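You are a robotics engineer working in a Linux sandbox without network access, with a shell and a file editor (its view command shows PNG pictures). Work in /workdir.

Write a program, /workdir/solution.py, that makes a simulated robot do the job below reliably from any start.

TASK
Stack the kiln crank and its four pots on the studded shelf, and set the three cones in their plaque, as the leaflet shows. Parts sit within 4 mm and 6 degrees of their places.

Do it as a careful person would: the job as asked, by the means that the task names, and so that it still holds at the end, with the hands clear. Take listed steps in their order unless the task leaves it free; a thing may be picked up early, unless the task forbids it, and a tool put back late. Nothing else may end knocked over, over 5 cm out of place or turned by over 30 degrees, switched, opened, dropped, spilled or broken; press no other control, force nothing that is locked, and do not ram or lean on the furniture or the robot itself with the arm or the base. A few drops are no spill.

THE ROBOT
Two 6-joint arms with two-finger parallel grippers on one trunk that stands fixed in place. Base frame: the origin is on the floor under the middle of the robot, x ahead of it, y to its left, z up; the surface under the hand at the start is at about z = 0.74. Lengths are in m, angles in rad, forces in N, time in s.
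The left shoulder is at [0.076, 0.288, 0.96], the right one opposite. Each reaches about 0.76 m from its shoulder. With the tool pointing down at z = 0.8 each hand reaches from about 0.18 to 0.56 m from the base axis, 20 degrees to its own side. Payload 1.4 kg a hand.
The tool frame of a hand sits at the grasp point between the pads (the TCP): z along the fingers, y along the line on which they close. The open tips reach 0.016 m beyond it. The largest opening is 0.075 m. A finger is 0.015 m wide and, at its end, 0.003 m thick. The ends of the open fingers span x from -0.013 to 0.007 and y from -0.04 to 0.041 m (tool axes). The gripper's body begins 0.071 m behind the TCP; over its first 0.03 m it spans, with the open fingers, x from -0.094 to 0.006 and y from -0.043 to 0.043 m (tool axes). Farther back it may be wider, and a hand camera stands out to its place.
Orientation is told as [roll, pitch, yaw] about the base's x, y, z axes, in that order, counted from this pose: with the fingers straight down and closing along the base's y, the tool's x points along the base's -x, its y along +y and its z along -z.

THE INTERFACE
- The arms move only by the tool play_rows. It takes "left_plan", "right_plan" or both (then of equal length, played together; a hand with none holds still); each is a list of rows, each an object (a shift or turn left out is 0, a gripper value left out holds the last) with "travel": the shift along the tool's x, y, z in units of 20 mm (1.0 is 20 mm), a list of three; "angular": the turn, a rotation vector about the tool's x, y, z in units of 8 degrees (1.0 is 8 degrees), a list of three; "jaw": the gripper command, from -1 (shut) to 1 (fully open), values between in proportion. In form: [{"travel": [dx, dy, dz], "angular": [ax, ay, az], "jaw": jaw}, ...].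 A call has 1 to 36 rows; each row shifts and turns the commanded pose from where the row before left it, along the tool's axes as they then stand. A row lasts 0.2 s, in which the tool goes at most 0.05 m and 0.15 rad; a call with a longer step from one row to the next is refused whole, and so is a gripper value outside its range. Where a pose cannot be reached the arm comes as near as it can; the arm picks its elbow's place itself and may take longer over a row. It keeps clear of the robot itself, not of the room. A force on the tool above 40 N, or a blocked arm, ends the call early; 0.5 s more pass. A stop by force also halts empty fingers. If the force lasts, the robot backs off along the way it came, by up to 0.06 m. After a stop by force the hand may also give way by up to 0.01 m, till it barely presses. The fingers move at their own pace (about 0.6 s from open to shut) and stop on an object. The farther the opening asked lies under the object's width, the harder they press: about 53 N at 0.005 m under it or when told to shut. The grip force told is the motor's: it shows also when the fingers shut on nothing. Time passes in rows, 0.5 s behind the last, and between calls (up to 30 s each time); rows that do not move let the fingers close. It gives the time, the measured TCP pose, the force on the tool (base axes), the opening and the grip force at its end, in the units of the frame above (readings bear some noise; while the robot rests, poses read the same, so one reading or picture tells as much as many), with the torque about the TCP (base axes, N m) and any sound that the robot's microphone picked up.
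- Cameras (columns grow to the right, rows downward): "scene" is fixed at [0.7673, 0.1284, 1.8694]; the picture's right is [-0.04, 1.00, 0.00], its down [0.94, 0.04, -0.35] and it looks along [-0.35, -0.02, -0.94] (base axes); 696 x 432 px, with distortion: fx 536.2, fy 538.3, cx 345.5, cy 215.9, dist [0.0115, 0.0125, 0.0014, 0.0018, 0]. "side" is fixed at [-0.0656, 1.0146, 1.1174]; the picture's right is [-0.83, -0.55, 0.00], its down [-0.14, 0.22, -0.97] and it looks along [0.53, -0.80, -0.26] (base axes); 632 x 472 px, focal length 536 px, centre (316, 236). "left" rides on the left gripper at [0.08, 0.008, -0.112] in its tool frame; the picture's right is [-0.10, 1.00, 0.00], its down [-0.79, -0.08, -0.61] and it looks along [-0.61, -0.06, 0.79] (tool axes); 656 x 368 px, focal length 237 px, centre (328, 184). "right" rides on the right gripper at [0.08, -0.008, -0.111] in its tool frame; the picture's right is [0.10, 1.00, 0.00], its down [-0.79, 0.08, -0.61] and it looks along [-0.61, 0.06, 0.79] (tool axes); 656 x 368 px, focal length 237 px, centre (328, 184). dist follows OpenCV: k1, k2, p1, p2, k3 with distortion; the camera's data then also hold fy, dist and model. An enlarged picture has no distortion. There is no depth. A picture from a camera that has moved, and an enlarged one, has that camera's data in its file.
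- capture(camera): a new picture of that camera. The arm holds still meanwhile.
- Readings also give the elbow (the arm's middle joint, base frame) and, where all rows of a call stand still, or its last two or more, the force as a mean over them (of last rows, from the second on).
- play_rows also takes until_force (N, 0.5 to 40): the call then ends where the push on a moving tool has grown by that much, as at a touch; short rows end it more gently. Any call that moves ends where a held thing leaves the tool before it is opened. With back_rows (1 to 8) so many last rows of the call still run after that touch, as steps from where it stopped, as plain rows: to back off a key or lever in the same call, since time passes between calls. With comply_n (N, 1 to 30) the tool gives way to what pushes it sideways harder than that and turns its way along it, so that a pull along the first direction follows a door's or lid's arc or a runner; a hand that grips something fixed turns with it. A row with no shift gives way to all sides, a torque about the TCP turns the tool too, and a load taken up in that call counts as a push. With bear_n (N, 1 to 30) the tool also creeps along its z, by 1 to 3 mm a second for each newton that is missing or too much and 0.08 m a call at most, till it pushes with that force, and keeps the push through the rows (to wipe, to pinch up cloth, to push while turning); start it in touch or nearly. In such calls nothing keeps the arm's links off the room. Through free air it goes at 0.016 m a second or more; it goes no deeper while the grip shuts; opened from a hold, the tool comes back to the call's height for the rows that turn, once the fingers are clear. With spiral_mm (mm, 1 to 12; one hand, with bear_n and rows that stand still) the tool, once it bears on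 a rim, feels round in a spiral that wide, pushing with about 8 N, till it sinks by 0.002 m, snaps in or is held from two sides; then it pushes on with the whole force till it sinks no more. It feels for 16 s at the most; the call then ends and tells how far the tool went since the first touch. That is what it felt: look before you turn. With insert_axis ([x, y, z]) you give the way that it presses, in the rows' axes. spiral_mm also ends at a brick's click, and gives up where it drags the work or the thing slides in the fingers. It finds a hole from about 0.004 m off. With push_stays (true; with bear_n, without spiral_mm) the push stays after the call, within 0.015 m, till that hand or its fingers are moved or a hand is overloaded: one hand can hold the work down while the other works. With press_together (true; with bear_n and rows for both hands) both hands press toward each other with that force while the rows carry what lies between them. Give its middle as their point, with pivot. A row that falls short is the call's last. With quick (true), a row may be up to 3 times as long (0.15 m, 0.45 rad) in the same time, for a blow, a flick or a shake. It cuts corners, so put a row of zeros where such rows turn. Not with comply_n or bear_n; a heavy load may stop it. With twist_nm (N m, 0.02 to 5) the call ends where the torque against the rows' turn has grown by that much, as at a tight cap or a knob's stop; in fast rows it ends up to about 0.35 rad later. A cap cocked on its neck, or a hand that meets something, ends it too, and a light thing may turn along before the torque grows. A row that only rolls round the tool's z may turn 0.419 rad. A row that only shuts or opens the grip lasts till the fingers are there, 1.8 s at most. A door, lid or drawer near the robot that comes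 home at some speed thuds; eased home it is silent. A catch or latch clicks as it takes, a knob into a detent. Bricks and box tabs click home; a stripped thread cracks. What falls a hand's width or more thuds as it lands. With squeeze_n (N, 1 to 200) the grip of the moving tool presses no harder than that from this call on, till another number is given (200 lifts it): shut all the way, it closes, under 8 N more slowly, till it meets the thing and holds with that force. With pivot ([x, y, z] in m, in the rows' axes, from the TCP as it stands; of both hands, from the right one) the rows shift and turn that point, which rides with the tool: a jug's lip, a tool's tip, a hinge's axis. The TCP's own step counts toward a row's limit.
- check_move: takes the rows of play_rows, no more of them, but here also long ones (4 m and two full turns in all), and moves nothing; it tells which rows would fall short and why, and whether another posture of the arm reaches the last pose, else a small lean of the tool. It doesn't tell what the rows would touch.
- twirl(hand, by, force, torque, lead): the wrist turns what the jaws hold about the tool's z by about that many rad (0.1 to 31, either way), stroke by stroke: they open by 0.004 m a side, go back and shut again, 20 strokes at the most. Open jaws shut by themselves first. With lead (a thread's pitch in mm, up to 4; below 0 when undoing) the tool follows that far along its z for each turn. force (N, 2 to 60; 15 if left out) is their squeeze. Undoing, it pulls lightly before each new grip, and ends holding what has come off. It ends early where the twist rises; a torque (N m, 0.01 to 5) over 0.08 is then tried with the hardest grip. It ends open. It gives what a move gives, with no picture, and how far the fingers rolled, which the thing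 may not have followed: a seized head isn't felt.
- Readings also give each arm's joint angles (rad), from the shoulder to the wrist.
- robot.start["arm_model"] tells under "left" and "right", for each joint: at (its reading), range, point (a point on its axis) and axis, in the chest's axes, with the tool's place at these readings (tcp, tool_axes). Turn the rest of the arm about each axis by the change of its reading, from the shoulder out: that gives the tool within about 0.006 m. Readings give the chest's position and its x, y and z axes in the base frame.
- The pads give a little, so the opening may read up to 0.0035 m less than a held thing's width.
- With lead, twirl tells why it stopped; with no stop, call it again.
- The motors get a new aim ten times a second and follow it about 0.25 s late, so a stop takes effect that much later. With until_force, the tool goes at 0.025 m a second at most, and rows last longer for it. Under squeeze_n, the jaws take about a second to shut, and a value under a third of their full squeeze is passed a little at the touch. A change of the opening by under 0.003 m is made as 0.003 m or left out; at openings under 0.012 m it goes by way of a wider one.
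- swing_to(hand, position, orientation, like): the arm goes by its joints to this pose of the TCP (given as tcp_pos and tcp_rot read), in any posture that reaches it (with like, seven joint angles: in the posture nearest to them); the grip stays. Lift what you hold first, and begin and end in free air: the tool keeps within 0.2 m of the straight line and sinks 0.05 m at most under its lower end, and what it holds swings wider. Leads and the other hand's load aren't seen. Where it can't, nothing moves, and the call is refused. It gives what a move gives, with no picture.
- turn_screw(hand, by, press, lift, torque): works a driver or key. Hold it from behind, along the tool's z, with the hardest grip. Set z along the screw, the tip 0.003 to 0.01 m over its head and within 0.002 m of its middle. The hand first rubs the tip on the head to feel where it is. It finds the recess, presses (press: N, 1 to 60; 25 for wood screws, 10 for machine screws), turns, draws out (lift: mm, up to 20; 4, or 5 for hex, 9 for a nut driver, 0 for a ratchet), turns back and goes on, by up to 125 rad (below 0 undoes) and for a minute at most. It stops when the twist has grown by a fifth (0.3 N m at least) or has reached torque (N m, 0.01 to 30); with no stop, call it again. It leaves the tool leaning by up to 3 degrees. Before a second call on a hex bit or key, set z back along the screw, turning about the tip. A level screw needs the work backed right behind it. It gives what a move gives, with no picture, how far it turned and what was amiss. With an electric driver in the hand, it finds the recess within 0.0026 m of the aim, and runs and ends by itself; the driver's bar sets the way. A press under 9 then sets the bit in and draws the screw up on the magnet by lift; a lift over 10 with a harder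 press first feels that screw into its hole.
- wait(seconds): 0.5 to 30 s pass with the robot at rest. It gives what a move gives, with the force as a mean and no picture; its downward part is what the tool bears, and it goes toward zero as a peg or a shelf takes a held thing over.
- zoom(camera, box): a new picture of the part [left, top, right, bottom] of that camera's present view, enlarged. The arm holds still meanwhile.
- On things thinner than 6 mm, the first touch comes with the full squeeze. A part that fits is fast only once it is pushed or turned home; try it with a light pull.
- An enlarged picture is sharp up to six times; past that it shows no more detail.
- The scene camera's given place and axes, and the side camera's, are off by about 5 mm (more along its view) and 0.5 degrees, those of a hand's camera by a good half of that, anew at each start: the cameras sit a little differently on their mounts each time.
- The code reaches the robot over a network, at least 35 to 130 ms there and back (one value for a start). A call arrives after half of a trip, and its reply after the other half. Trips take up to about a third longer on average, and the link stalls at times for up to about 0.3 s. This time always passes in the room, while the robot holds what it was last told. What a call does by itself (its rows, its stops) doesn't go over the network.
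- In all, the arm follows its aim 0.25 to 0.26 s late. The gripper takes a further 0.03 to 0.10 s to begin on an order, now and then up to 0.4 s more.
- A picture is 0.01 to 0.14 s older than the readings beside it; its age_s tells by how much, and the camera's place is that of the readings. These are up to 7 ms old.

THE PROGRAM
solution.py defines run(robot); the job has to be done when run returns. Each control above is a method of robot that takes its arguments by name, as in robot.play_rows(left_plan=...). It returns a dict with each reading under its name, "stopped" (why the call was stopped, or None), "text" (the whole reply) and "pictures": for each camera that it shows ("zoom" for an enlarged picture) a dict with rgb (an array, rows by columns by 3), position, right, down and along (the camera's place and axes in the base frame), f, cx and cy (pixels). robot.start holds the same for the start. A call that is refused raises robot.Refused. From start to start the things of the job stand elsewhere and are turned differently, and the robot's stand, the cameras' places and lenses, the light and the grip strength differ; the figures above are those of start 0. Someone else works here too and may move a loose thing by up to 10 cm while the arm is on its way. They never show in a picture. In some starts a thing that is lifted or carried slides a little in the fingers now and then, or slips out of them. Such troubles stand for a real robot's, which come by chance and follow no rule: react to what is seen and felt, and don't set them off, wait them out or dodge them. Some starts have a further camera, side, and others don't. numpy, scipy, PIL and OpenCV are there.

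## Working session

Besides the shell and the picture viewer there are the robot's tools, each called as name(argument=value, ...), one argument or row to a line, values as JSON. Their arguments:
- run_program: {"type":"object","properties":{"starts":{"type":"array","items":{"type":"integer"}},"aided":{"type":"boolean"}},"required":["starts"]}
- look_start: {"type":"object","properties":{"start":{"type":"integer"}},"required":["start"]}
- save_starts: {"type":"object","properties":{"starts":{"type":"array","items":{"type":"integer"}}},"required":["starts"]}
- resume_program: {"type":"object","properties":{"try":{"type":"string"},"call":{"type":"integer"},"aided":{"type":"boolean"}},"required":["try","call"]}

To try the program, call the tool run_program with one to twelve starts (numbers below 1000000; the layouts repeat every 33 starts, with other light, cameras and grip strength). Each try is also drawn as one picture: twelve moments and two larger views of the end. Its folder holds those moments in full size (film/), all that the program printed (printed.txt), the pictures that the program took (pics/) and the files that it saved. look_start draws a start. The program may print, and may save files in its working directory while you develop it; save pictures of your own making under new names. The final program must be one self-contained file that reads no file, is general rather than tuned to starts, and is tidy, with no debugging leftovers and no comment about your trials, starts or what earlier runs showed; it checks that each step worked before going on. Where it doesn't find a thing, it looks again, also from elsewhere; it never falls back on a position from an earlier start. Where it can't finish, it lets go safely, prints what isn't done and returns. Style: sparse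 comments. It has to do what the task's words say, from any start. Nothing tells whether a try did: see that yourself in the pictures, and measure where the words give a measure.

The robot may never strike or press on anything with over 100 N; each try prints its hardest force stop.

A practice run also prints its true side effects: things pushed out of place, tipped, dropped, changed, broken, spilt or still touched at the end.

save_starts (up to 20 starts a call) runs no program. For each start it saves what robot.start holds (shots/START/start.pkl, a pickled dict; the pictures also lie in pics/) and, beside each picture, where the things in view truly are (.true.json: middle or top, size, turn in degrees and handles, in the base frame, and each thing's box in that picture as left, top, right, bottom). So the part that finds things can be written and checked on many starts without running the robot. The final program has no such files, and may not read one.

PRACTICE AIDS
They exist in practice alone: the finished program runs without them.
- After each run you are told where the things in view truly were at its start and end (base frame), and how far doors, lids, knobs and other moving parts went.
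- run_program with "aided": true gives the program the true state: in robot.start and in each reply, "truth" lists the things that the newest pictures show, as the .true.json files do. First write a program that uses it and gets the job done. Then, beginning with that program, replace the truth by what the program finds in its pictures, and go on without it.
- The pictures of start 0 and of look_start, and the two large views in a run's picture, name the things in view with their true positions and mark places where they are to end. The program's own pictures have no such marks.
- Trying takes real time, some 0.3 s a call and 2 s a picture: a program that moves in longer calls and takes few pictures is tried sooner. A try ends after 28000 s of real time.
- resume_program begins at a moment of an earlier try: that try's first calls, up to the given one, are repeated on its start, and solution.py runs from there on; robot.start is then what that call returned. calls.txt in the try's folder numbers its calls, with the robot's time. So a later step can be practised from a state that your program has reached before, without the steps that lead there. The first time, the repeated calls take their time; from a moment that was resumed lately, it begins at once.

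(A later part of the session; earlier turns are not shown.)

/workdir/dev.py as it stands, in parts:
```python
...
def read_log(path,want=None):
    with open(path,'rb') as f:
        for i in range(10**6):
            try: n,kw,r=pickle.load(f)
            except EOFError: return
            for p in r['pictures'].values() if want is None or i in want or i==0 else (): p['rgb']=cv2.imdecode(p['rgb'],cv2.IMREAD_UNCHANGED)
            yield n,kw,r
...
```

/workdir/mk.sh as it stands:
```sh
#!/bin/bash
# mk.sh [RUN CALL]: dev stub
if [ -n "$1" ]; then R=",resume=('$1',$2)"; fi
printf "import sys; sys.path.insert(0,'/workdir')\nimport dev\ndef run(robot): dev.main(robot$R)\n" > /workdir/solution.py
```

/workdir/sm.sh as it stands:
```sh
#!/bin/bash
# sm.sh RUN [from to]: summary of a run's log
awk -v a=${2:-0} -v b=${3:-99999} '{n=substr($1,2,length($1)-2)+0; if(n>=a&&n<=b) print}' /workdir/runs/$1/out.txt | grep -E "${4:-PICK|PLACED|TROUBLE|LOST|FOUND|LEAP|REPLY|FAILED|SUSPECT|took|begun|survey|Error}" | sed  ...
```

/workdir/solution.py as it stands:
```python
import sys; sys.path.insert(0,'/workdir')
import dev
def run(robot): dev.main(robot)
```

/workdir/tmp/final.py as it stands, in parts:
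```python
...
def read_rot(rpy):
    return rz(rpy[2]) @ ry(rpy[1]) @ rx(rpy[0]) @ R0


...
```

```bash
cd /workdir && ./sm.sh 017_start2 180 206 "look|LOST|FOUND|LEAP|PICK" | cut -c1-200; ./sm.sh 017_start2 428 475 . | cut -c1-170; python - <<'E'
from dev import *
for run in ('017_start2','017_start13'):
    D=[]; last={}; cam={}
    for i,(n,kw,r) in enumerate(read_log('runs/%s/log.pkl'%run,())):
        for h in SIDE:
            if h+'_tcp_pos' in r: last[h]=(np.array(r[h+'_tcp_pos']),read_rot(r[h+'_tcp_rot']))
            if h in r['pictures'] and n in('start','capture'):
                p,R=last[h]; c=R.T@(np.array(r['pictures'][h]['position'])-p); cam.setdefault(h,c); D.append((np.linalg.norm(c-cam[h])*1000,i))
    d=np.array(D); print(run,np.percentile(d[:,0],[50,90,97,100]),[(int(i),round(x,1)) for x,i in d if x>0.6])
E
```

```text
[180] look r [0.2 -0.4 -0.2 -0. 0.1 -0.6] 0.81/2758 setter [0.2 0.6 0.3 -4.1 3.6 2.4] 0.70/729 3s
[190] look r [0.3 0.1 0.6 0.4 -2. -0.3] 0.82/2355 setter [0.9 1.1 0. 0. 0. -4.2] 0.72/976 5s
[190] PICK pink right [546. -426.2 740. ] -> [600.8 50.7 838. ] tilt 54 pt [0. 0. 17.] cost 0.0+1.5
[194] look r [-0.1 -0.4 -0.6 1.1 -1.5 1. ] 0.89/1126 pink [0.7 0.2 0. 0. 0. 0. ] 0.93/676 3s
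[198] look r [-0.1 -0.2 0.1 0.1 1. -0.3] 0.79/777 pink [0.6 0.3 0. 0. 0. 0. ] 0.77/519 6s
[203] look r [-0.3 -0.3 -0.4 0.5 -0.5 0.4] 0.80/914 pink [-0.7 0.3 -0. 3.8 20. 0.2] 0.80/436 SUSPECT [('short', '0.31/36')] 5s
[204] look r [-0.1 -0.1 -0.1 0.4 -0.1 0. ] 0.79/533 pink [-0.4 0.1 0.2 0.5 12.3 0.2] 0.74/109 SUSPECT [('short', '0.30/36')] 4s
[204] LOST short [668.2 -308.2 740. ]
[204] FOUND short [770.4 -141.3 752.4] lean 90
[428] shift miss [0.2 1.4 -0.9] [-1.2 -0.6 0.8] F [-0.3 0.2 1.5]
[430] look l [0.1 0. 0.9 -0.5 2.8 -0.5] 0.71/2689 short [0. -0. 0. 0. 0. 0.] 0.82/405 7s
[431] shift miss [1.4 -0.7 1.5] [-6.2 -3. 0.5] F [-0.6 -0.1 0.7]
[432] shift miss [-0.5 1.1 -0.6] [1.4 -1.7 2.8] F [0.2 -0.2 -0.9]
[432] settle [-0.5 1.1 -0.6] in 2
[433] grip 23.8 26.6
[434] shift miss [0.3 0.1 0.9] [-5.2 -4.2 2.9] F [0. 0.1 -1.2]
[436] look l [0.5 0.5 -0.6 -0.2 1.4 2.1] 0.80/2613 short [0.3 -0.4 0.7 4.5 6.1 -0. ] 0.92/291 8s
[439] look l [0.4 -0.3 -0.6 -0.5 0.2 -0.4] 0.89/770 short [0.2 -0.1 0.6 2.1 13.1 -0.1] 0.94/226 4s
[440] shift miss [0.7 -0.4 6. ] [-3.5 -8. 0.3] F [5.1 -3.5 0.5]
[441] LEAP setter [4. -0.9 0. ] [0. 0. 0.6] 0.20->0.65/83
[442] look l [-0.1 -0.1 0.4 -0.1 0. 0.1] 0.63/732 short [-0. -0. 0.5 1.7 7.8 -0. ] 0.87/192 5s
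[443] shift miss [0.1 0.1 -0.8] [-4.7 2.7 5. ] F [-6.9 4.6 -1.2]
[443] settle [0. -0. -0.8] in 1
[444] shift miss [0.7 -0. 0.1] [-0.7 -5. 5.1] F [-1.6 1.3 -0.3]
[445] shift miss [-0.7 -1.4 0.9] [2.4 -0.4 -3.9] F [-0.9 0. 1.4]
[446] shift miss [0. 0.2 -2.9] [3.5 -2.1 -2.6] F [-0.8 0. 0.1]
[447] shift miss [-1.2 1.1 -3.1] [1.3 9. 4.5] F [5.5 -2.4 1.1]
[447] release at [675.1 55.5 891.1] force [5.5 -2.4 1.1]
[449] shift miss [-0. -0.1 -0.6] [1.7 4.6 0.1] F [-6.4 3.7 -1.1]
[451] look l [-0.2 0.1 1.6 -0.2 -1.1 0.3] 0.83/901 short [-1. 0.6 0. 0. 0. 0. ] 0.83/390 SUSPECT [('setter', '0.20/65')] 5s
[451] TROUBLE the setter is not where it was
[453] shift miss [-0.2 1.1 -0.1] [1.8 3.3 1. ] F [-4.3 3.2 -2.4]
[454] look l [0. 0. 0. 0. 0. 0.] 0.10/91 SUSPECT [('setter', '0.00/0'), ('short', '0.10/91')] 2s
[467] look l [0.2 -0.2 -0.3 1.2 -0.6 -0.3] 0.87/1202 3s
[467] PICK short right [667.8 -308. 740. ] -> [570.7 -16. 890. ] tilt 46 pt [0. 0. 26.] cost 0.0+0.0
[474] look r [-0.1 0.1 -0.1 0.5 -0.4 0.1] 0.79/743 short [-0. -0.3 0. 0. 0. 0. ] 0.75/457 3s
[475] shift miss [1.8 3.1 0.3] [0.7 -0.3 3.3] F [-0.9 0.1 0.5]
017_start2 [0.7 1.2 1.7 2.3] [(24, np.float64(0.9)), (26, np.float64(0.7)), (30, np.float64(0.7)), (34, np.float64(0.7)), (43, np.float64(0.9)), (53, np.float64(1.0)), (60, np.float64(1.1)), (64, np.float64(1.2)), (70, np.float64(1.7)), (73, np.float64(0.8)), (76, np.float64(0.9)), (86, np.float64(0.8)), (97, np.float64(0.9)), (108, np.float64(1.7)), (118, np.float64(0.8)), (137, np.float64(0.7)), (140, np.float64(0.7)), (149, np.float64(0.8)), (159, np.float64(0.9)), (164, np.float64(0.6)), (168, np.float64(0.9)), (176, np.float64(1.3)), (179, np.float64(1.1)), (189, np.float64(1.2)), (197, np.float64(0.9)), (209, np.float64(0.7)), (223, np.float64(1.3)), (227, np.float64(0.9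)), (232, np.float64(0.9)), (235, np.float64(1.2)), (238, np.float64(1.0)), (247, np.float64(1.1)), (254, np.float64(0.7)), (264, np.float64(0.8)), (270, np.float64(1.0)), (299, np.float64(0.6)), (307, np.float64(0.9)), (310, np.float64(1.8)), (329, np.float64(0.6)), (334, np.float64(0.7)), (338, np.float64(0.9)), (341, np.float64(1.0)), (353, np.float64(1.1)), (360, np.float64(0.6)), (370, np.float64(0.8)), (383, np.float64(0.9)), (391, np.float64(0.8)), (408, np.float64(1.3)), (411, np.float64(0.8)), (418, np.float64(0.8)), (425, np.float64(1.0)), (429, np.float64(0.9)), (435, np.float64(1.1)), (438, np.float64(1.0)), (441, np.float64(1.2)), (450, np.float64(2.3)), (454, np.float64(2.3)), (467, np.float64(0.6)), (486, np.float64(0.7)), (506, np.float64(0.7)), (514, np.float64(0.6)), (526, np.float64(1.4)), (533, np.float64(0.6)), (537, np.float64(1.3)), (544, np.float64(0.7)), (547, np.float64(1.5)), (550, np.float64(0.8)), (560, np.float64(1.0)), (576, np.float64(0.7)), (579, np.float64(0.7)), (582, np.float64(1.8)), (601, np.float64(0.8)), (605, np.float64(1.1)), (611, np.float64(1.2)), (614, np.float64(0.8)), (617, np.float64(1.2)), (628, np.float64(1.4)), (636, np.float64(1.2)), (653, np.float64(0.6)), (656, np.float64(0.6)), (669, np.float64(0.9)), (684, np.float64(0.7)), (693, np.float64(0.7))]
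017_start13 [ 0.6  1.   1.2 22.4] [(13, np.float64(0.6)), (19, np.float64(0.7)), (21, np.float64(0.7)), (23, np.float64(0.6)), (25, np.float64(1.0)), (40, np.float64(1.0)), (47, np.float64(1.4)), (54, np.float64(0.7)), (58, np.float64(0.8)), (63, np.float64(0.7)), (66, np.float64(0.8)), (69, np.float64(0.9)), (80, np.float64(1.0)), (88, np.float64(0.9)), (133, np.float64(0.6)), (142, np.float64(1.0)), (149, np.float64(0.6)), (180, np.float64(0.9)), (185, np.float64(1.0)), (193, np.float64(1.7)), (196, np.float64(1.0)), (202, np.float64(1.1)), (212, np.float64(0.7)), (217, np.float64(1.5)), (221, np.float64(0.9)), (226, np.float64(1.2)), (229, np.float64(0.7)), (232, np.float64(0.6)), (239, np.float64(1.0)), (248, np.float64(1.2)), (261, np.float64(0.7)), (276, np.float64(0.8)), (295, np.float64(0.8)), (298, np.float64(0.7)), (307, np.float64(0.9)), (313, np.float64(1.0)), (317, np.float64(0.9)), (322, np.float64(0.7)), (339, np.float64(0.6)), (346, np.float64(1.1)), (353, np.float64(0.9)), (358, np.float64(0.7)), (361, np.float64(0.7)), (364, np.float64(0.8)), (392, np.float64(0.9)), (399, np.float64(0.7)), (406, np.float64(0.8)), (411, np.float64(0.8)), (416, np.float64(1.4)), (420, np.float64(0.6)), (423, np.float64(0.9)), (436, np.float64(0.9)), (447, np.float64(0.7)), (452, np.float64(0.9)), (455, np.float64(1.0)), (465, np.float64(0.8)), (482, np.float64(0.7)), (488, np.float64(1.1)), (516, np.float64(0.6)), (519, np.float64(1.0)), (548, np.float64(0.9)), (573, np.float64(5.5)), (577, np.float64(22.4)), (610, np.float64(0.8)), (612, np.float64(0.9)), (623, np.float64(0.7)), (631, np.float64(0.7)), (643, np.float64(0.7)), (650, np.float64(0.6)), (654, np.float64(1.0)), (659, np.float64(1.1)), (661, np.float64(1.1)), (672, np.float64(0.9)), (676, np.float64(0.7)), (680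, np.float64(0.8)), (686, np.float64(1.6)), (694, np.float64(0.6)), (697, np.float64(0.8)), (705, np.float64(0.6)), (711, np.float64(1.2)), (718, np.float64(0.8)), (720, np.float64(0.8)), (731, np.float64(0.8)), (764, np.float64(1.1)), (769, np.float64(0.8)), (771, np.float64(0.7)), (781, np.float64(0.8)), (789, np.float64(0.7)), (791, np.float64(1.0)), (795, np.float64(0.7)), (803, np.float64(0.8)), (814, np.float64(1.1)), (823, np.float64(0.8)), (825, np.float64(0.8)), (835, np.float64(1.0)), (837, np.float64(0.7)), (839, np.float64(0.8)), (853, np.float64(0.6)), (865, np.float64(0.9)), (868, np.float64(0.7)), (872, np.float64(0.7)), (882, np.float64(0.6)), (893, np.float64(0.7)), (906, np.float64(0.6)), (908, np.float64(0.8)), (912, np.float64(0.7)), (923, np.float64(0.8)), (926, np.float64(0.9)), (928, np.float64(0.6)), (936, np.float64(0.6)), (949, np.float64(0.7)), (953, np.float64(0.6)), (974, np.float64(0.8)), (989, np.float64(0.6)), (991, np.float64(0.8)), (993, np.float64(0.8)), (995, np.float64(0.9)), (1005, np.float64(0.7)), (1030, np.float64(0.9)), (1032, np.float64(0.6)), (1038, np.float64(0.7)), (1042, np.float64(0.8)), (1055, np.float64(0.7)), (1058, np.float64(0.6)), (1068, np.float64(1.0)), (1070, np.float64(0.7)), (1082, np.float64(0.7)), (1099, np.float64(0.7)), (1124, np.float64(0.9)), (1131, np.float64(0.8)), (1139, np.float64(0.6))]
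```

```bash
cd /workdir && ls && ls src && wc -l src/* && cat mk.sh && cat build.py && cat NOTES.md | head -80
```

```text
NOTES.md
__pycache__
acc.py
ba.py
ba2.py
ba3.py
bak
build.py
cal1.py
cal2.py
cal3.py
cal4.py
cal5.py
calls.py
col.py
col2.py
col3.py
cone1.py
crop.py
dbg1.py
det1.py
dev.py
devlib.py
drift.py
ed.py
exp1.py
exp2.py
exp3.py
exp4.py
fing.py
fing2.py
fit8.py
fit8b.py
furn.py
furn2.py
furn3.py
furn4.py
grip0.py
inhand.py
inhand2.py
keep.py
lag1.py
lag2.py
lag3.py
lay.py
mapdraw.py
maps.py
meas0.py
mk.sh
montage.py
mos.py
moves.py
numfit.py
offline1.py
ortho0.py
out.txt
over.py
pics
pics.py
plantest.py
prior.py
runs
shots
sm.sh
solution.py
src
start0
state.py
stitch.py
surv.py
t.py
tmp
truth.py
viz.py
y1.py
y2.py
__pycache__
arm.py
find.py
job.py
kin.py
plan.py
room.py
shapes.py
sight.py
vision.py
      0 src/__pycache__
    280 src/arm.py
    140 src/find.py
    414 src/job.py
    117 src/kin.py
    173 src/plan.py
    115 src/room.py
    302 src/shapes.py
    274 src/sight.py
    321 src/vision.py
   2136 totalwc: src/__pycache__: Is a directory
```

```bash
cd /workdir && cat mk.sh; cat build.py; cat src/kin.py src/shapes.py
```

```text
#!/bin/bash
# mk.sh [RUN CALL]: dev stub
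if [ -n "$1" ]; then R=",resume=('$1',$2)"; fi
printf "import sys; sys.path.insert(0,'/workdir')\nimport dev\ndef run(robot): dev.main(robot$R)\n" > /workdir/solution.py
# concatenates src/*.py into one file
import re,sys,ast
MODS='kin shapes vision find arm room plan sight job'.split()
HEAD='''"""Stacks the kiln crank and its pots on the shelf, and sets the cones in their plaque.

Edge models of the parts are fitted to the pictures. The fits keep a map of the table up to date and teach each arm
where its hand truly is; the next step always follows from what the map shows to be unfinished."""
import copy
import heapq
import math
from contextlib import suppress
from itertools import permutations, product

import cv2
import numpy as np
from scipy.spatial import ConvexHull
from scipy.spatial.distance import cdist
from scipy.spatial.transform import Rotation
'''
TITLES={'kin':'Kinematics','shapes':'Shapes of the parts','vision':'Fitting shapes to pictures','find':'Finding parts','arm':'The arms','room':'Obstacles and routes','plan':'Grasps and carries','sight':'Keeping the map','job':'The job'}
out=HEAD
for m in MODS:
    s=open(f'src/{m}.py').read()
    for l in re.findall(r'^(?:import|from) .*$',s,re.M):
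        assert l.split()[1] in MODS or l in HEAD,(m,l)
    s=re.sub(r'^(import|from) .*\n','',s,flags=re.M).strip('\n')
    out+=f'\n\n# {TITLES[m]}\n\n'+('\n' if s.startswith(('def ','class ')) else '')+s+'\n'
tree=ast.parse(out); names=[]
for n in tree.body:
    if isinstance(n,(ast.FunctionDef,ast.ClassDef)): names.append(n.name)
    if isinstance(n,ast.Assign): names+=[x.id for t in n.targets for x in ast.walk(t) if isinstance(x,ast.Name)]
print('dups',{n for n in names if names.count(n)>1})
defs=names+[f.name for n in tree.body if isinstance(n,ast.ClassDef) for f in n.body if isinstance(f,ast.FunctionDef) and f.name[0]!='_']
print('unused',[n for n in defs if len(re.findall(r'\b%s\b'%n,out))<2])
print('long lines',sum(len(l)>130 for l in out.split('\n')),'lines',out.count('\n'))
open(sys.argv[1] if len(sys.argv)>1 else 'solution.py','w').write(out)
import math
import numpy as np
import cv2
from scipy.spatial import ConvexHull
from scipy.spatial.distance import cdist
from scipy.spatial.transform import Rotation

R0 = np.diag([-1.0, 1.0, -1.0])
UP = np.array([0.0, 0.0, 1.0])
SIDE = {'left': 1.0, 'right': -1.0}
UPPER, FORE, BEND, WRIST, SHOULDER = 0.264, 0.25224, 0.24017, 0.074, 0.02
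TO_WRIST = np.array([-0.044, 0.0, -0.1663])
LOW = np.array([-2.5, -1.535, 0.035, -1.535, -1.535, -2.059])
HIGH = np.array([2.5, 2.059, 3.054, 1.535, 1.535, 2.059])


def about(axis, angle):
    R = np.zeros(np.shape(angle) + (3, 3))
    i, j = (axis + 1) % 3, (axis + 2) % 3
    R[..., axis, axis] = 1
    R[..., i, i] = R[..., j, j] = np.cos(angle)
    R[..., j, i] = np.sin(angle)
    R[..., i, j] = -R[..., j, i]
    return R


def rx(angle):
    return about(0, angle)


def ry(angle):
    return about(1, angle)


def rz(angle):
    return about(2, angle)


def exp(v):
    return cv2.Rodrigues(np.asarray(v, float))[0]


def log(R):
    return Rotation.from_matrix(R).as_rotvec()


def unit(v):
    return v / np.linalg.norm(v)


def wrap(a, period=2 * math.pi):
    return (a + period / 2) % period - period / 2


def tool_rot(yaw, tilt=0.0, roll=0.0):
    """Tool axes with the fingers leaning toward yaw by tilt."""
    return rz(yaw) @ ry(-tilt) @ rx(roll) @ R0


def read_rot(rpy):
    return rz(rpy[2]) @ ry(rpy[1]) @ rx(rpy[0]) @ R0


def arm_root(hand):
    return np.array([0.06, 0.3 * SIDE[hand], 0.96])


def chain(hand, q):
    """Joint points, joint axes, tool place and tool axes at the six joint angles (or at many sets of them)."""
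    az, a, b, c, sway, roll = np.moveaxis(q, -1, 0)
    A = rz(az)
    out, across = A[..., 0], A[..., 1]
    root = arm_root(hand) + 0 * out
    shoulder = root + SHOULDER * out
    elbow = shoulder + UPPER * (A @ ry(a))[..., 2]
    wrist = elbow + FORE * (A @ ry(a + b - BEND))[..., 2]
    B = A @ ry(a + b + c - math.pi)
    centre = wrist - WRIST * B[..., 2]
    C = B @ rx(sway)
    R = C @ rz(roll) @ R0
    points = np.array([root, shoulder, elbow, wrist, centre, centre])
    axes = np.array([A[..., 2], across, across, across, B[..., 0], C[..., 2]])
    return points, axes, centre - R @ TO_WRIST, R


def fk(hand, q):
    return chain(hand, q)[2:]


def jacobian(hand, q):
    points, axes, p, _ = chain(hand, q)
    return np.vstack([np.cross(axes, p - points).T, axes.T])


def ik(hand, p, R):
    """Joint angles for tool poses (elbow up); not a number where one is too far."""
    x, y, z = np.moveaxis(p + R @ TO_WRIST - arm_root(hand), -1, 0)
    az = np.arctan2(y, x)
    M = rz(-az) @ R @ R0
    lean = np.arctan2(M[..., 0, 2], M[..., 2, 2])
    sway = -np.arcsin(np.clip(M[..., 1, 2], -1, 1))
    roll = np.arctan2(M[..., 1, 0], M[..., 1, 1])
    u = np.hypot(x, y) - SHOULDER + WRIST * np.sin(lean)
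    v = z + WRIST * np.cos(lean)
    c = (u * u + v * v - UPPER ** 2 - FORE ** 2) / (2 * UPPER * FORE)
    e = np.arccos(np.where(np.abs(c) < 1, c, np.nan))
    a = np.arctan2(u, v) - np.arctan2(FORE * np.sin(e), UPPER + FORE * np.cos(e))
    return np.stack([az, a, e + BEND, lean + math.pi - a - e - BEND, sway, roll], -1)


def within(q, margin):
    return ((q > LOW + margin) & (q < HIGH - margin)).all(-1)


def read_joints(hand, reply):
    j, s = reply[hand + '_joint angles'], SIDE[hand]
    return np.array([-s * j[0], j[1], j[3], j[4], s * (j[5] - math.pi / 2), s * j[6]])
from kin import *

TABLE = 0.74
PAINT = 0.0013  # the table's coat hides this much of what stands on it
STEP = 0.0006
RING = 0.072
PLATE, SHELF_TOP, PEG = 0.012, 0.016, 0.0201
THIRDS = [math.pi / 2 + k * 2 * math.pi / 3 for k in range(3)]
STUDS = [RING * np.array([math.cos(a), math.sin(a), 0.0]) for a in THIRDS]
FINGER = [(0.0163, -0.0055, 0.0027), (-0.012, -0.029, 0.0075), (-0.058, -0.094, 0.029), (-0.068, -0.094, 0.029)]
FINGER_EDGES = [(0.0052, 0.0027, 0.0163), (0.0056, 0.0075, -0.0117), (0.0055, 0.0236, -0.05), (0.0039, 0.0004, 0.0164),
                (-0.0072, -0.0002, 0.0135), (-0.0434, 0.0015, -0.0288)]


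def polygon(r, n, turn=0.0, at=(0.0, 0.0)):
    a = turn + np.arange(n) * 2 * math.pi / n
    return np.c_[np.cos(a), np.sin(a)] * r + np.asarray(at)[:2]


def oblong(hx, hy, at=(0.0, 0.0), turn=0.0):
    corners = np.array([[hx, hy], [-hx, hy], [-hx, -hy], [hx, -hy]])
    return corners @ rz(turn)[:2, :2].T + np.asarray(at)[:2]


def lifted(xy, z):
    return np.c_[xy, np.full(len(xy), z)]


def arc_rows(at, z, r, first=0.0, last=2 * math.pi, ink=0.0):
    a = np.arange(first, last, STEP / r)
    c, s = np.cos(a), np.sin(a)
    return np.c_[at[0] + r * c, at[1] + r * s, 0 * a + z, -s, c, 0 * a, 0 * a + ink]


class Solid:
    """The convex hull of some points, as planes."""

    def __init__(self, corners):
        self.corners = np.asarray(corners, float)
        planes = ConvexHull(self.corners).equations
        self.planes = planes[np.unique(planes.round(5), axis=0, return_index=True)[1]]
        self.middle = (self.corners.min(0) + self.corners.max(0)) / 2
        self.radius = np.linalg.norm(self.corners - self.middle, axis=1).max()

    def depth(self, pts):
        """Distance outside (a lower bound near corners), negative inside."""
        return (self.planes[:, :3] @ pts.T + self.planes[:, 3:]).max(0)

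    def hides(self, eye, pts, grow):
        """Which sight lines from eye to pts pass through the solid."""
        ray = pts - eye
        length = np.linalg.norm(ray, axis=1)
        along = np.clip(ray @ (self.middle - eye) / length ** 2, 0, 1)
        near = np.linalg.norm(eye + along[:, None] * ray - self.middle, axis=1) < self.radius + 0.005
        if near.any():
            start = self.planes[:, :3] @ eye + self.planes[:, 3] - grow
            rate = ray[near] @ self.planes[:, :3].T
            t = -start / np.where(np.abs(rate) < 1e-12, 1e-12, rate)
            enter = np.maximum(np.where(rate < 0, t, -1e9).max(1), 0)
            leave = np.minimum(np.where(rate >= 0, t, 1e9).min(1), 1)
            near[near] = enter < leave
        return near


class Shape:
    """Edges, turned walls and convex solids of a part, in its own frame (origin under its middle)."""

    def __init__(self):
        self.rows, self.ridges, self.rims, self.walls, self.balls, self.solids = [], [], [], [], [], []

    def line(self, a, b, ink=0.0, trim=0.0):
        a, b = np.asarray(a, float), np.asarray(b, float)
        length, d = np.linalg.norm(b - a), unit(b - a)
        s = np.arange(trim + STEP / 2, length - trim, STEP)[:, None]
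        self.rows.append(np.c_[a + s * d, np.tile(d, (len(s), 1)), np.full(len(s), ink)])

    def ridge(self, a, b, planes, shows):
        """An edge that shows only where the faces beside it are turned to the eye in a certain way."""
        self.line(a, b, trim=0.0005)
        self.ridges.append((self.rows.pop(), planes[np.abs(planes @ np.r_[(a + b) / 2, 1]) < 1e-6], shows))

    def outline(self, xy, z, ink=0.0, trim=0.001):
        pts = lifted(xy, z)
        for a, b in zip(pts, np.roll(pts, -1, 0)):
            self.line(a, b, ink, trim)

    def arc(self, *args, **options):
        self.rows.append(arc_rows(*args, **options))

    def prism(self, xy, z0, z1, top=None):
        self.solids.append(Solid(np.vstack([lifted(xy, z0), lifted(xy if top is None else top, z1)])))

    def turned(self, at, z0, z1, r0, r1):
        self.walls.append((at[0], at[1], z0, z1, r0, r1))
        self.prism(polygon(r0, 14, 0, at), z0, z1, polygon(r1, 14, 0, at))

    def slab(self, hx, hy, height, corner, at=(0.0, 0.0), dip=0.0):
        inner = oblong(hx - corner, hy - corner, at)
        for z in (0.0, height):
            self.outline(oblong(hx, hy, at), z, trim=corner)
        for k, c in enumerate(inner):
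            self.arc(c, height, corner, k * math.pi / 2, (k + 1) * math.pi / 2)
            self.walls.append((*c, 0.002, height - 0.002, corner, corner))
        self.prism(np.vstack([polygon(corner, 8, 0, c) for c in inner]), 0, height - dip)

    def peg(self, at, z0, z1, z2, r, tip):
        self.turned(at, z0, z1, r, r)
        self.turned(at, z1, z2, r, tip)
        self.arc(at, z0, r)
        self.arc(at, z2, tip)

    def done(self):
        self.edges = np.vstack(self.rows)
        self.corners = np.vstack([s.corners for s in self.solids])
        self.height = self.corners[:, 2].max()
        self.radius = np.hypot(*self.corners[:, :2].T).max()
        self.cover = ball_cover(self)
        return self

    def contours(self, eye):
        """Edge samples (point, tangent, ink width), with the outlines of round walls as seen from eye."""
        rows = [self.edges]
        rows += [ridge for ridge, planes, shows in self.ridges if shows(planes @ np.r_[eye, 1] / np.linalg.norm(eye))]
        for inner, outer, z, crest in self.rims:
            for k, r in enumerate(np.linspace(inner, outer, 3)):
                ring = arc_rows((0, 0), z + crest * (k == 1), r)
                tip = (ring[:, :2] @ eye[:2] / r - r) * 2 * crest / (outer - inner)
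                bevels = [eye[2] - z + sign * tip > 0.08 * np.linalg.norm(eye) for sign in (-1, 1)]
                rows.append(ring[bevels[0] != bevels[1] if k == 1 else bevels[k // 2]])
        for x, y, z0, z1, r0, r1 in self.walls:
            z = np.arange(z0 + STEP / 2, z1, STEP)
            slope = (r1 - r0) / (z1 - z0)
            r = r0 + slope * (z - z0)
            c = (r0 + slope * (eye[2] - z0)) / max(math.hypot(eye[0] - x, eye[1] - y), 1e-6)
            for sign in (1, -1) if abs(c) < 1 else ():
                a = math.atan2(eye[1] - y, eye[0] - x) + sign * math.acos(c)
                d = unit(np.array([slope * math.cos(a), slope * math.sin(a), 1.0]))
                rows.append(np.c_[x + r * math.cos(a), y + r * math.sin(a), z, np.tile(d, (len(z), 1)), 0 * z])
        for z, r, squash, z0, z1 in self.balls:
            scale = np.array([r, r, r * squash])
            e = (eye - z * UP) / scale
            u = unit(np.cross(e, [0.3, 0.2, 0.1]))
            v = unit(np.cross(e, u))
            a = np.arange(0, 2 * math.pi, STEP / r)[:, None]
            pts = (e / (e @ e) + math.sqrt(1 - 1 / (e @ e)) * (np.cos(a) * u + np.sin(a) * v)) * scale + z * UP
            tan = (np.cos(a) * v - np.sin(a) * u) * scale / r
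            rows.append(np.c_[pts, tan, 0 * a][(pts[:, 2] > z0) & (pts[:, 2] < z1)])
        return np.vstack(rows)


def make_shelf(hx=0.0999, hy=0.113, shift=-0.0228, top=0.016, circle=0.0314, ring=RING, place=-0.1025, px=0.0496, py=0.0183,
               r=0.0055, tip=0.003, z1=0.0037, z2=0.008):
    s = Shape()
    s.slab(hx, hy, top, 0.008, (0, shift))
    s.arc((0, 0), top, circle, ink=0.001)
    s.outline(oblong(px, py, (0, place)), top, ink=0.001, trim=0.002)
    for at in STUDS:
        s.peg(at * ring / RING, top, top + z1, top + z2, r, tip)
    return s.done()


def make_pillar(body, r=0.0124, peg=0.0055, tip=0.003, z1=0.016, z2=PEG):
    s = Shape()
    s.turned((0, 0), 0, body, r, r)
    s.arc((0, 0), 0, r)
    s.arc((0, 0), body, r)
    s.peg((0, 0), body, body + z1, body + z2, peg, tip)
    return s.done()


def make_pot(height, r, inner, foot, heel, crest):
    s = Shape()
    s.turned((0, 0), 0, heel, foot, r)
    s.turned((0, 0), heel, height, r, r)
    s.arc((0, 0), 0, foot)
    s.rims.append((inner, r, height, crest))
    return s.done()


def make_bowl(height=0.0418, r=0.0279, middle=0.0234, squash=1.044, mouth=0.0204, foot=0.0163):
    s = Shape()
    s.balls.append((middle, r, squash, 0.002, height - 0.001))
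    s.arc((0, 0), 0, foot)
    s.arc((0, 0), height, mouth)
    levels = np.linspace(0, height - 0.001, 6)
    radii = r * np.sqrt(np.clip(1 - ((levels - middle) / (r * squash)) ** 2, 0.1, 1))
    s.solids.append(Solid(np.vstack([lifted(polygon(a, 12), z) for z, a in zip(levels, radii)])))
    return s.done()


def make_setter(top=PLATE, hub=0.0309, half=0.0111, eye=0.0154, hole=0.0067, ring=RING):
    s = Shape()
    s.prism(polygon(hub, 20), 0, top)
    gap, neck = math.asin(half / hub) + 0.04, math.asin(half / eye) + 0.08
    for a, at in zip(THIRDS, STUDS):
        at = at * ring / RING
        s.prism(oblong(ring / 2, half, at / 2, a), 0, top)
        s.prism(polygon(eye, 14, 0, at), 0, top)
        s.arc(at, top, hole)
        for z in (0, top):
            s.arc((0, 0), z, hub, a + gap, a + 2 * math.pi / 3 - gap)
            s.arc(at, z, eye, a - math.pi + neck, a + math.pi - neck)
            for y in (half, -half):
                s.line(rz(a) @ [hub, y, z], rz(a) @ [ring - 0.0115, y, z])
    return s.done()


def make_holder(hx, hy, top, pitch, socket, label=None, shift=0.002, rim=0.0024, dip=0.0012, corner=0.004):
    s = Shape()
    s.slab(hx, hy, top, corner, dip=dip)
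    for x in (-pitch, 0, pitch):
        low, high = (lifted(polygon(r, 3, -math.pi / 2, (x, shift)), z) for r, z in ((socket, top - dip), (socket + rim, top)))
        bevels = Solid(np.vstack([low, high])).planes
        bevels = bevels[np.abs(bevels[:, 2]) < 0.99]
        for k in range(3):
            s.ridge(low[k - 1], low[k], bevels, lambda facing: facing[0] < -0.15)
            s.ridge(high[k - 1], high[k], bevels, lambda facing: facing[0] >= -0.15)
        if label:
            corners = np.insert(oblong(*label[:2], (x, label[2])), 1, -hy - 0.0003, axis=1)
            for k in range(4):
                s.line(corners[k - 1], corners[k], trim=0.0005)
    return s.done()


def make_cone(height=0.06, foot=0.00866, tip=0.00375):
    s = Shape()
    low, high = polygon(foot, 3, -math.pi / 2), polygon(tip, 3, -math.pi / 2)
    s.prism(low, 0, height, high)
    s.outline(low, 0)
    s.outline(high, height, trim=0.0005)
    for a, b in zip(lifted(low, 0), lifted(high, height)):
        s.ridge(a, b, s.solids[0].planes, lambda facing: facing.min() < 0 < facing.max() or facing.min() > 0.3)
    return s.done()


def finger_corners(width, side, rows):
    return np.array([(x, side * (width / 2 + t), z) for x, t, z in rows])


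def make_finger_edges(width):
    s = Shape()
    for side in (-1, 1):
        c = finger_corners(width, side, FINGER_EDGES)
        for a, b in ((0, 1), (1, 2), (3, 4), (4, 5)):
            s.line(c[a], c[b], trim=0.002)
        s.line(c[0], c[3], trim=0.0006)
    s.edges = np.vstack(s.rows)
    return s


def make_gripper(width):
    s = Shape()
    for side in (-1, 1):
        levels = [finger_corners(width, side, [(x, t, z) for x in (far, 0.0056) for t in (0, thick)])
                  for z, far, thick in FINGER]
        s.solids += [Solid(np.vstack(levels[:2])), Solid(np.vstack(levels[1:]))]
    s.prism(oblong(0.05, 0.046, (-0.044, 0)), -0.09, -0.062)
    return s


def ball_cover(shape):
    """Small balls over a part, in its own frame."""
    pts = np.vstack([s.corners * [1, 1, k] + s.middle * UP * (1 - k) for s in shape.solids for k in (1, 0.33)])
    pts = np.vstack([pts, shape.edges[::20, :3]])
    pts = pts[np.unique(np.round(pts / [0.01, 0.01, 0.004]), axis=0, return_index=True)[1]]
    return np.c_[pts, np.full(len(pts), 0.001)]


class Body:
    """A shape at a pose in the room."""

    def __init__(self, kind, shape, p, R=None):
        self.kind, self.shape = kind, shape
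        self.p, self.R = np.array(p, float), np.eye(3) if R is None else np.array(R, float)
        self.doubt, self.slack = np.zeros(6), 0.0035

    @property
    def yaw(self):
        return math.atan2(self.R[1, 0], self.R[0, 0])

    @property
    def lean(self):
        return math.acos(min(self.R[2, 2], 1.0))

    def at(self, local):
        return np.asarray(local) @ self.R.T + self.p

    def local(self, pts):
        return (np.asarray(pts) - self.p) @ self.R

    def copy(self, p=None, R=None):
        return Body(self.kind, self.shape, self.p if p is None else p, self.R if R is None else R)


SHAPES = {
    'shelf': make_shelf(), 'setter': make_setter(), 'tall': make_pillar(0.07), 'short': make_pillar(0.04),
    'blue': make_pot(0.0561, 0.027, 0.0228, 0.0255, 0.0033, 0.0015), 'pink': make_pot(0.0301, 0.0281, 0.024, 0.0255, 0.0024, 0.0015),
    'yellow': make_bowl(),
    'plaque': make_holder(0.045, 0.0151, 0.0159, 0.028, 0.01005, (0.0108, 0.0033, 0.0085)), 'rack': make_holder(0.055, 0.02, 0.0158, 0.036, 0.0106),
    'red': make_cone(),
}
SHAPES.update(green=SHAPES['pink'], teal=SHAPES['red'], purple=SHAPES['red'])
```

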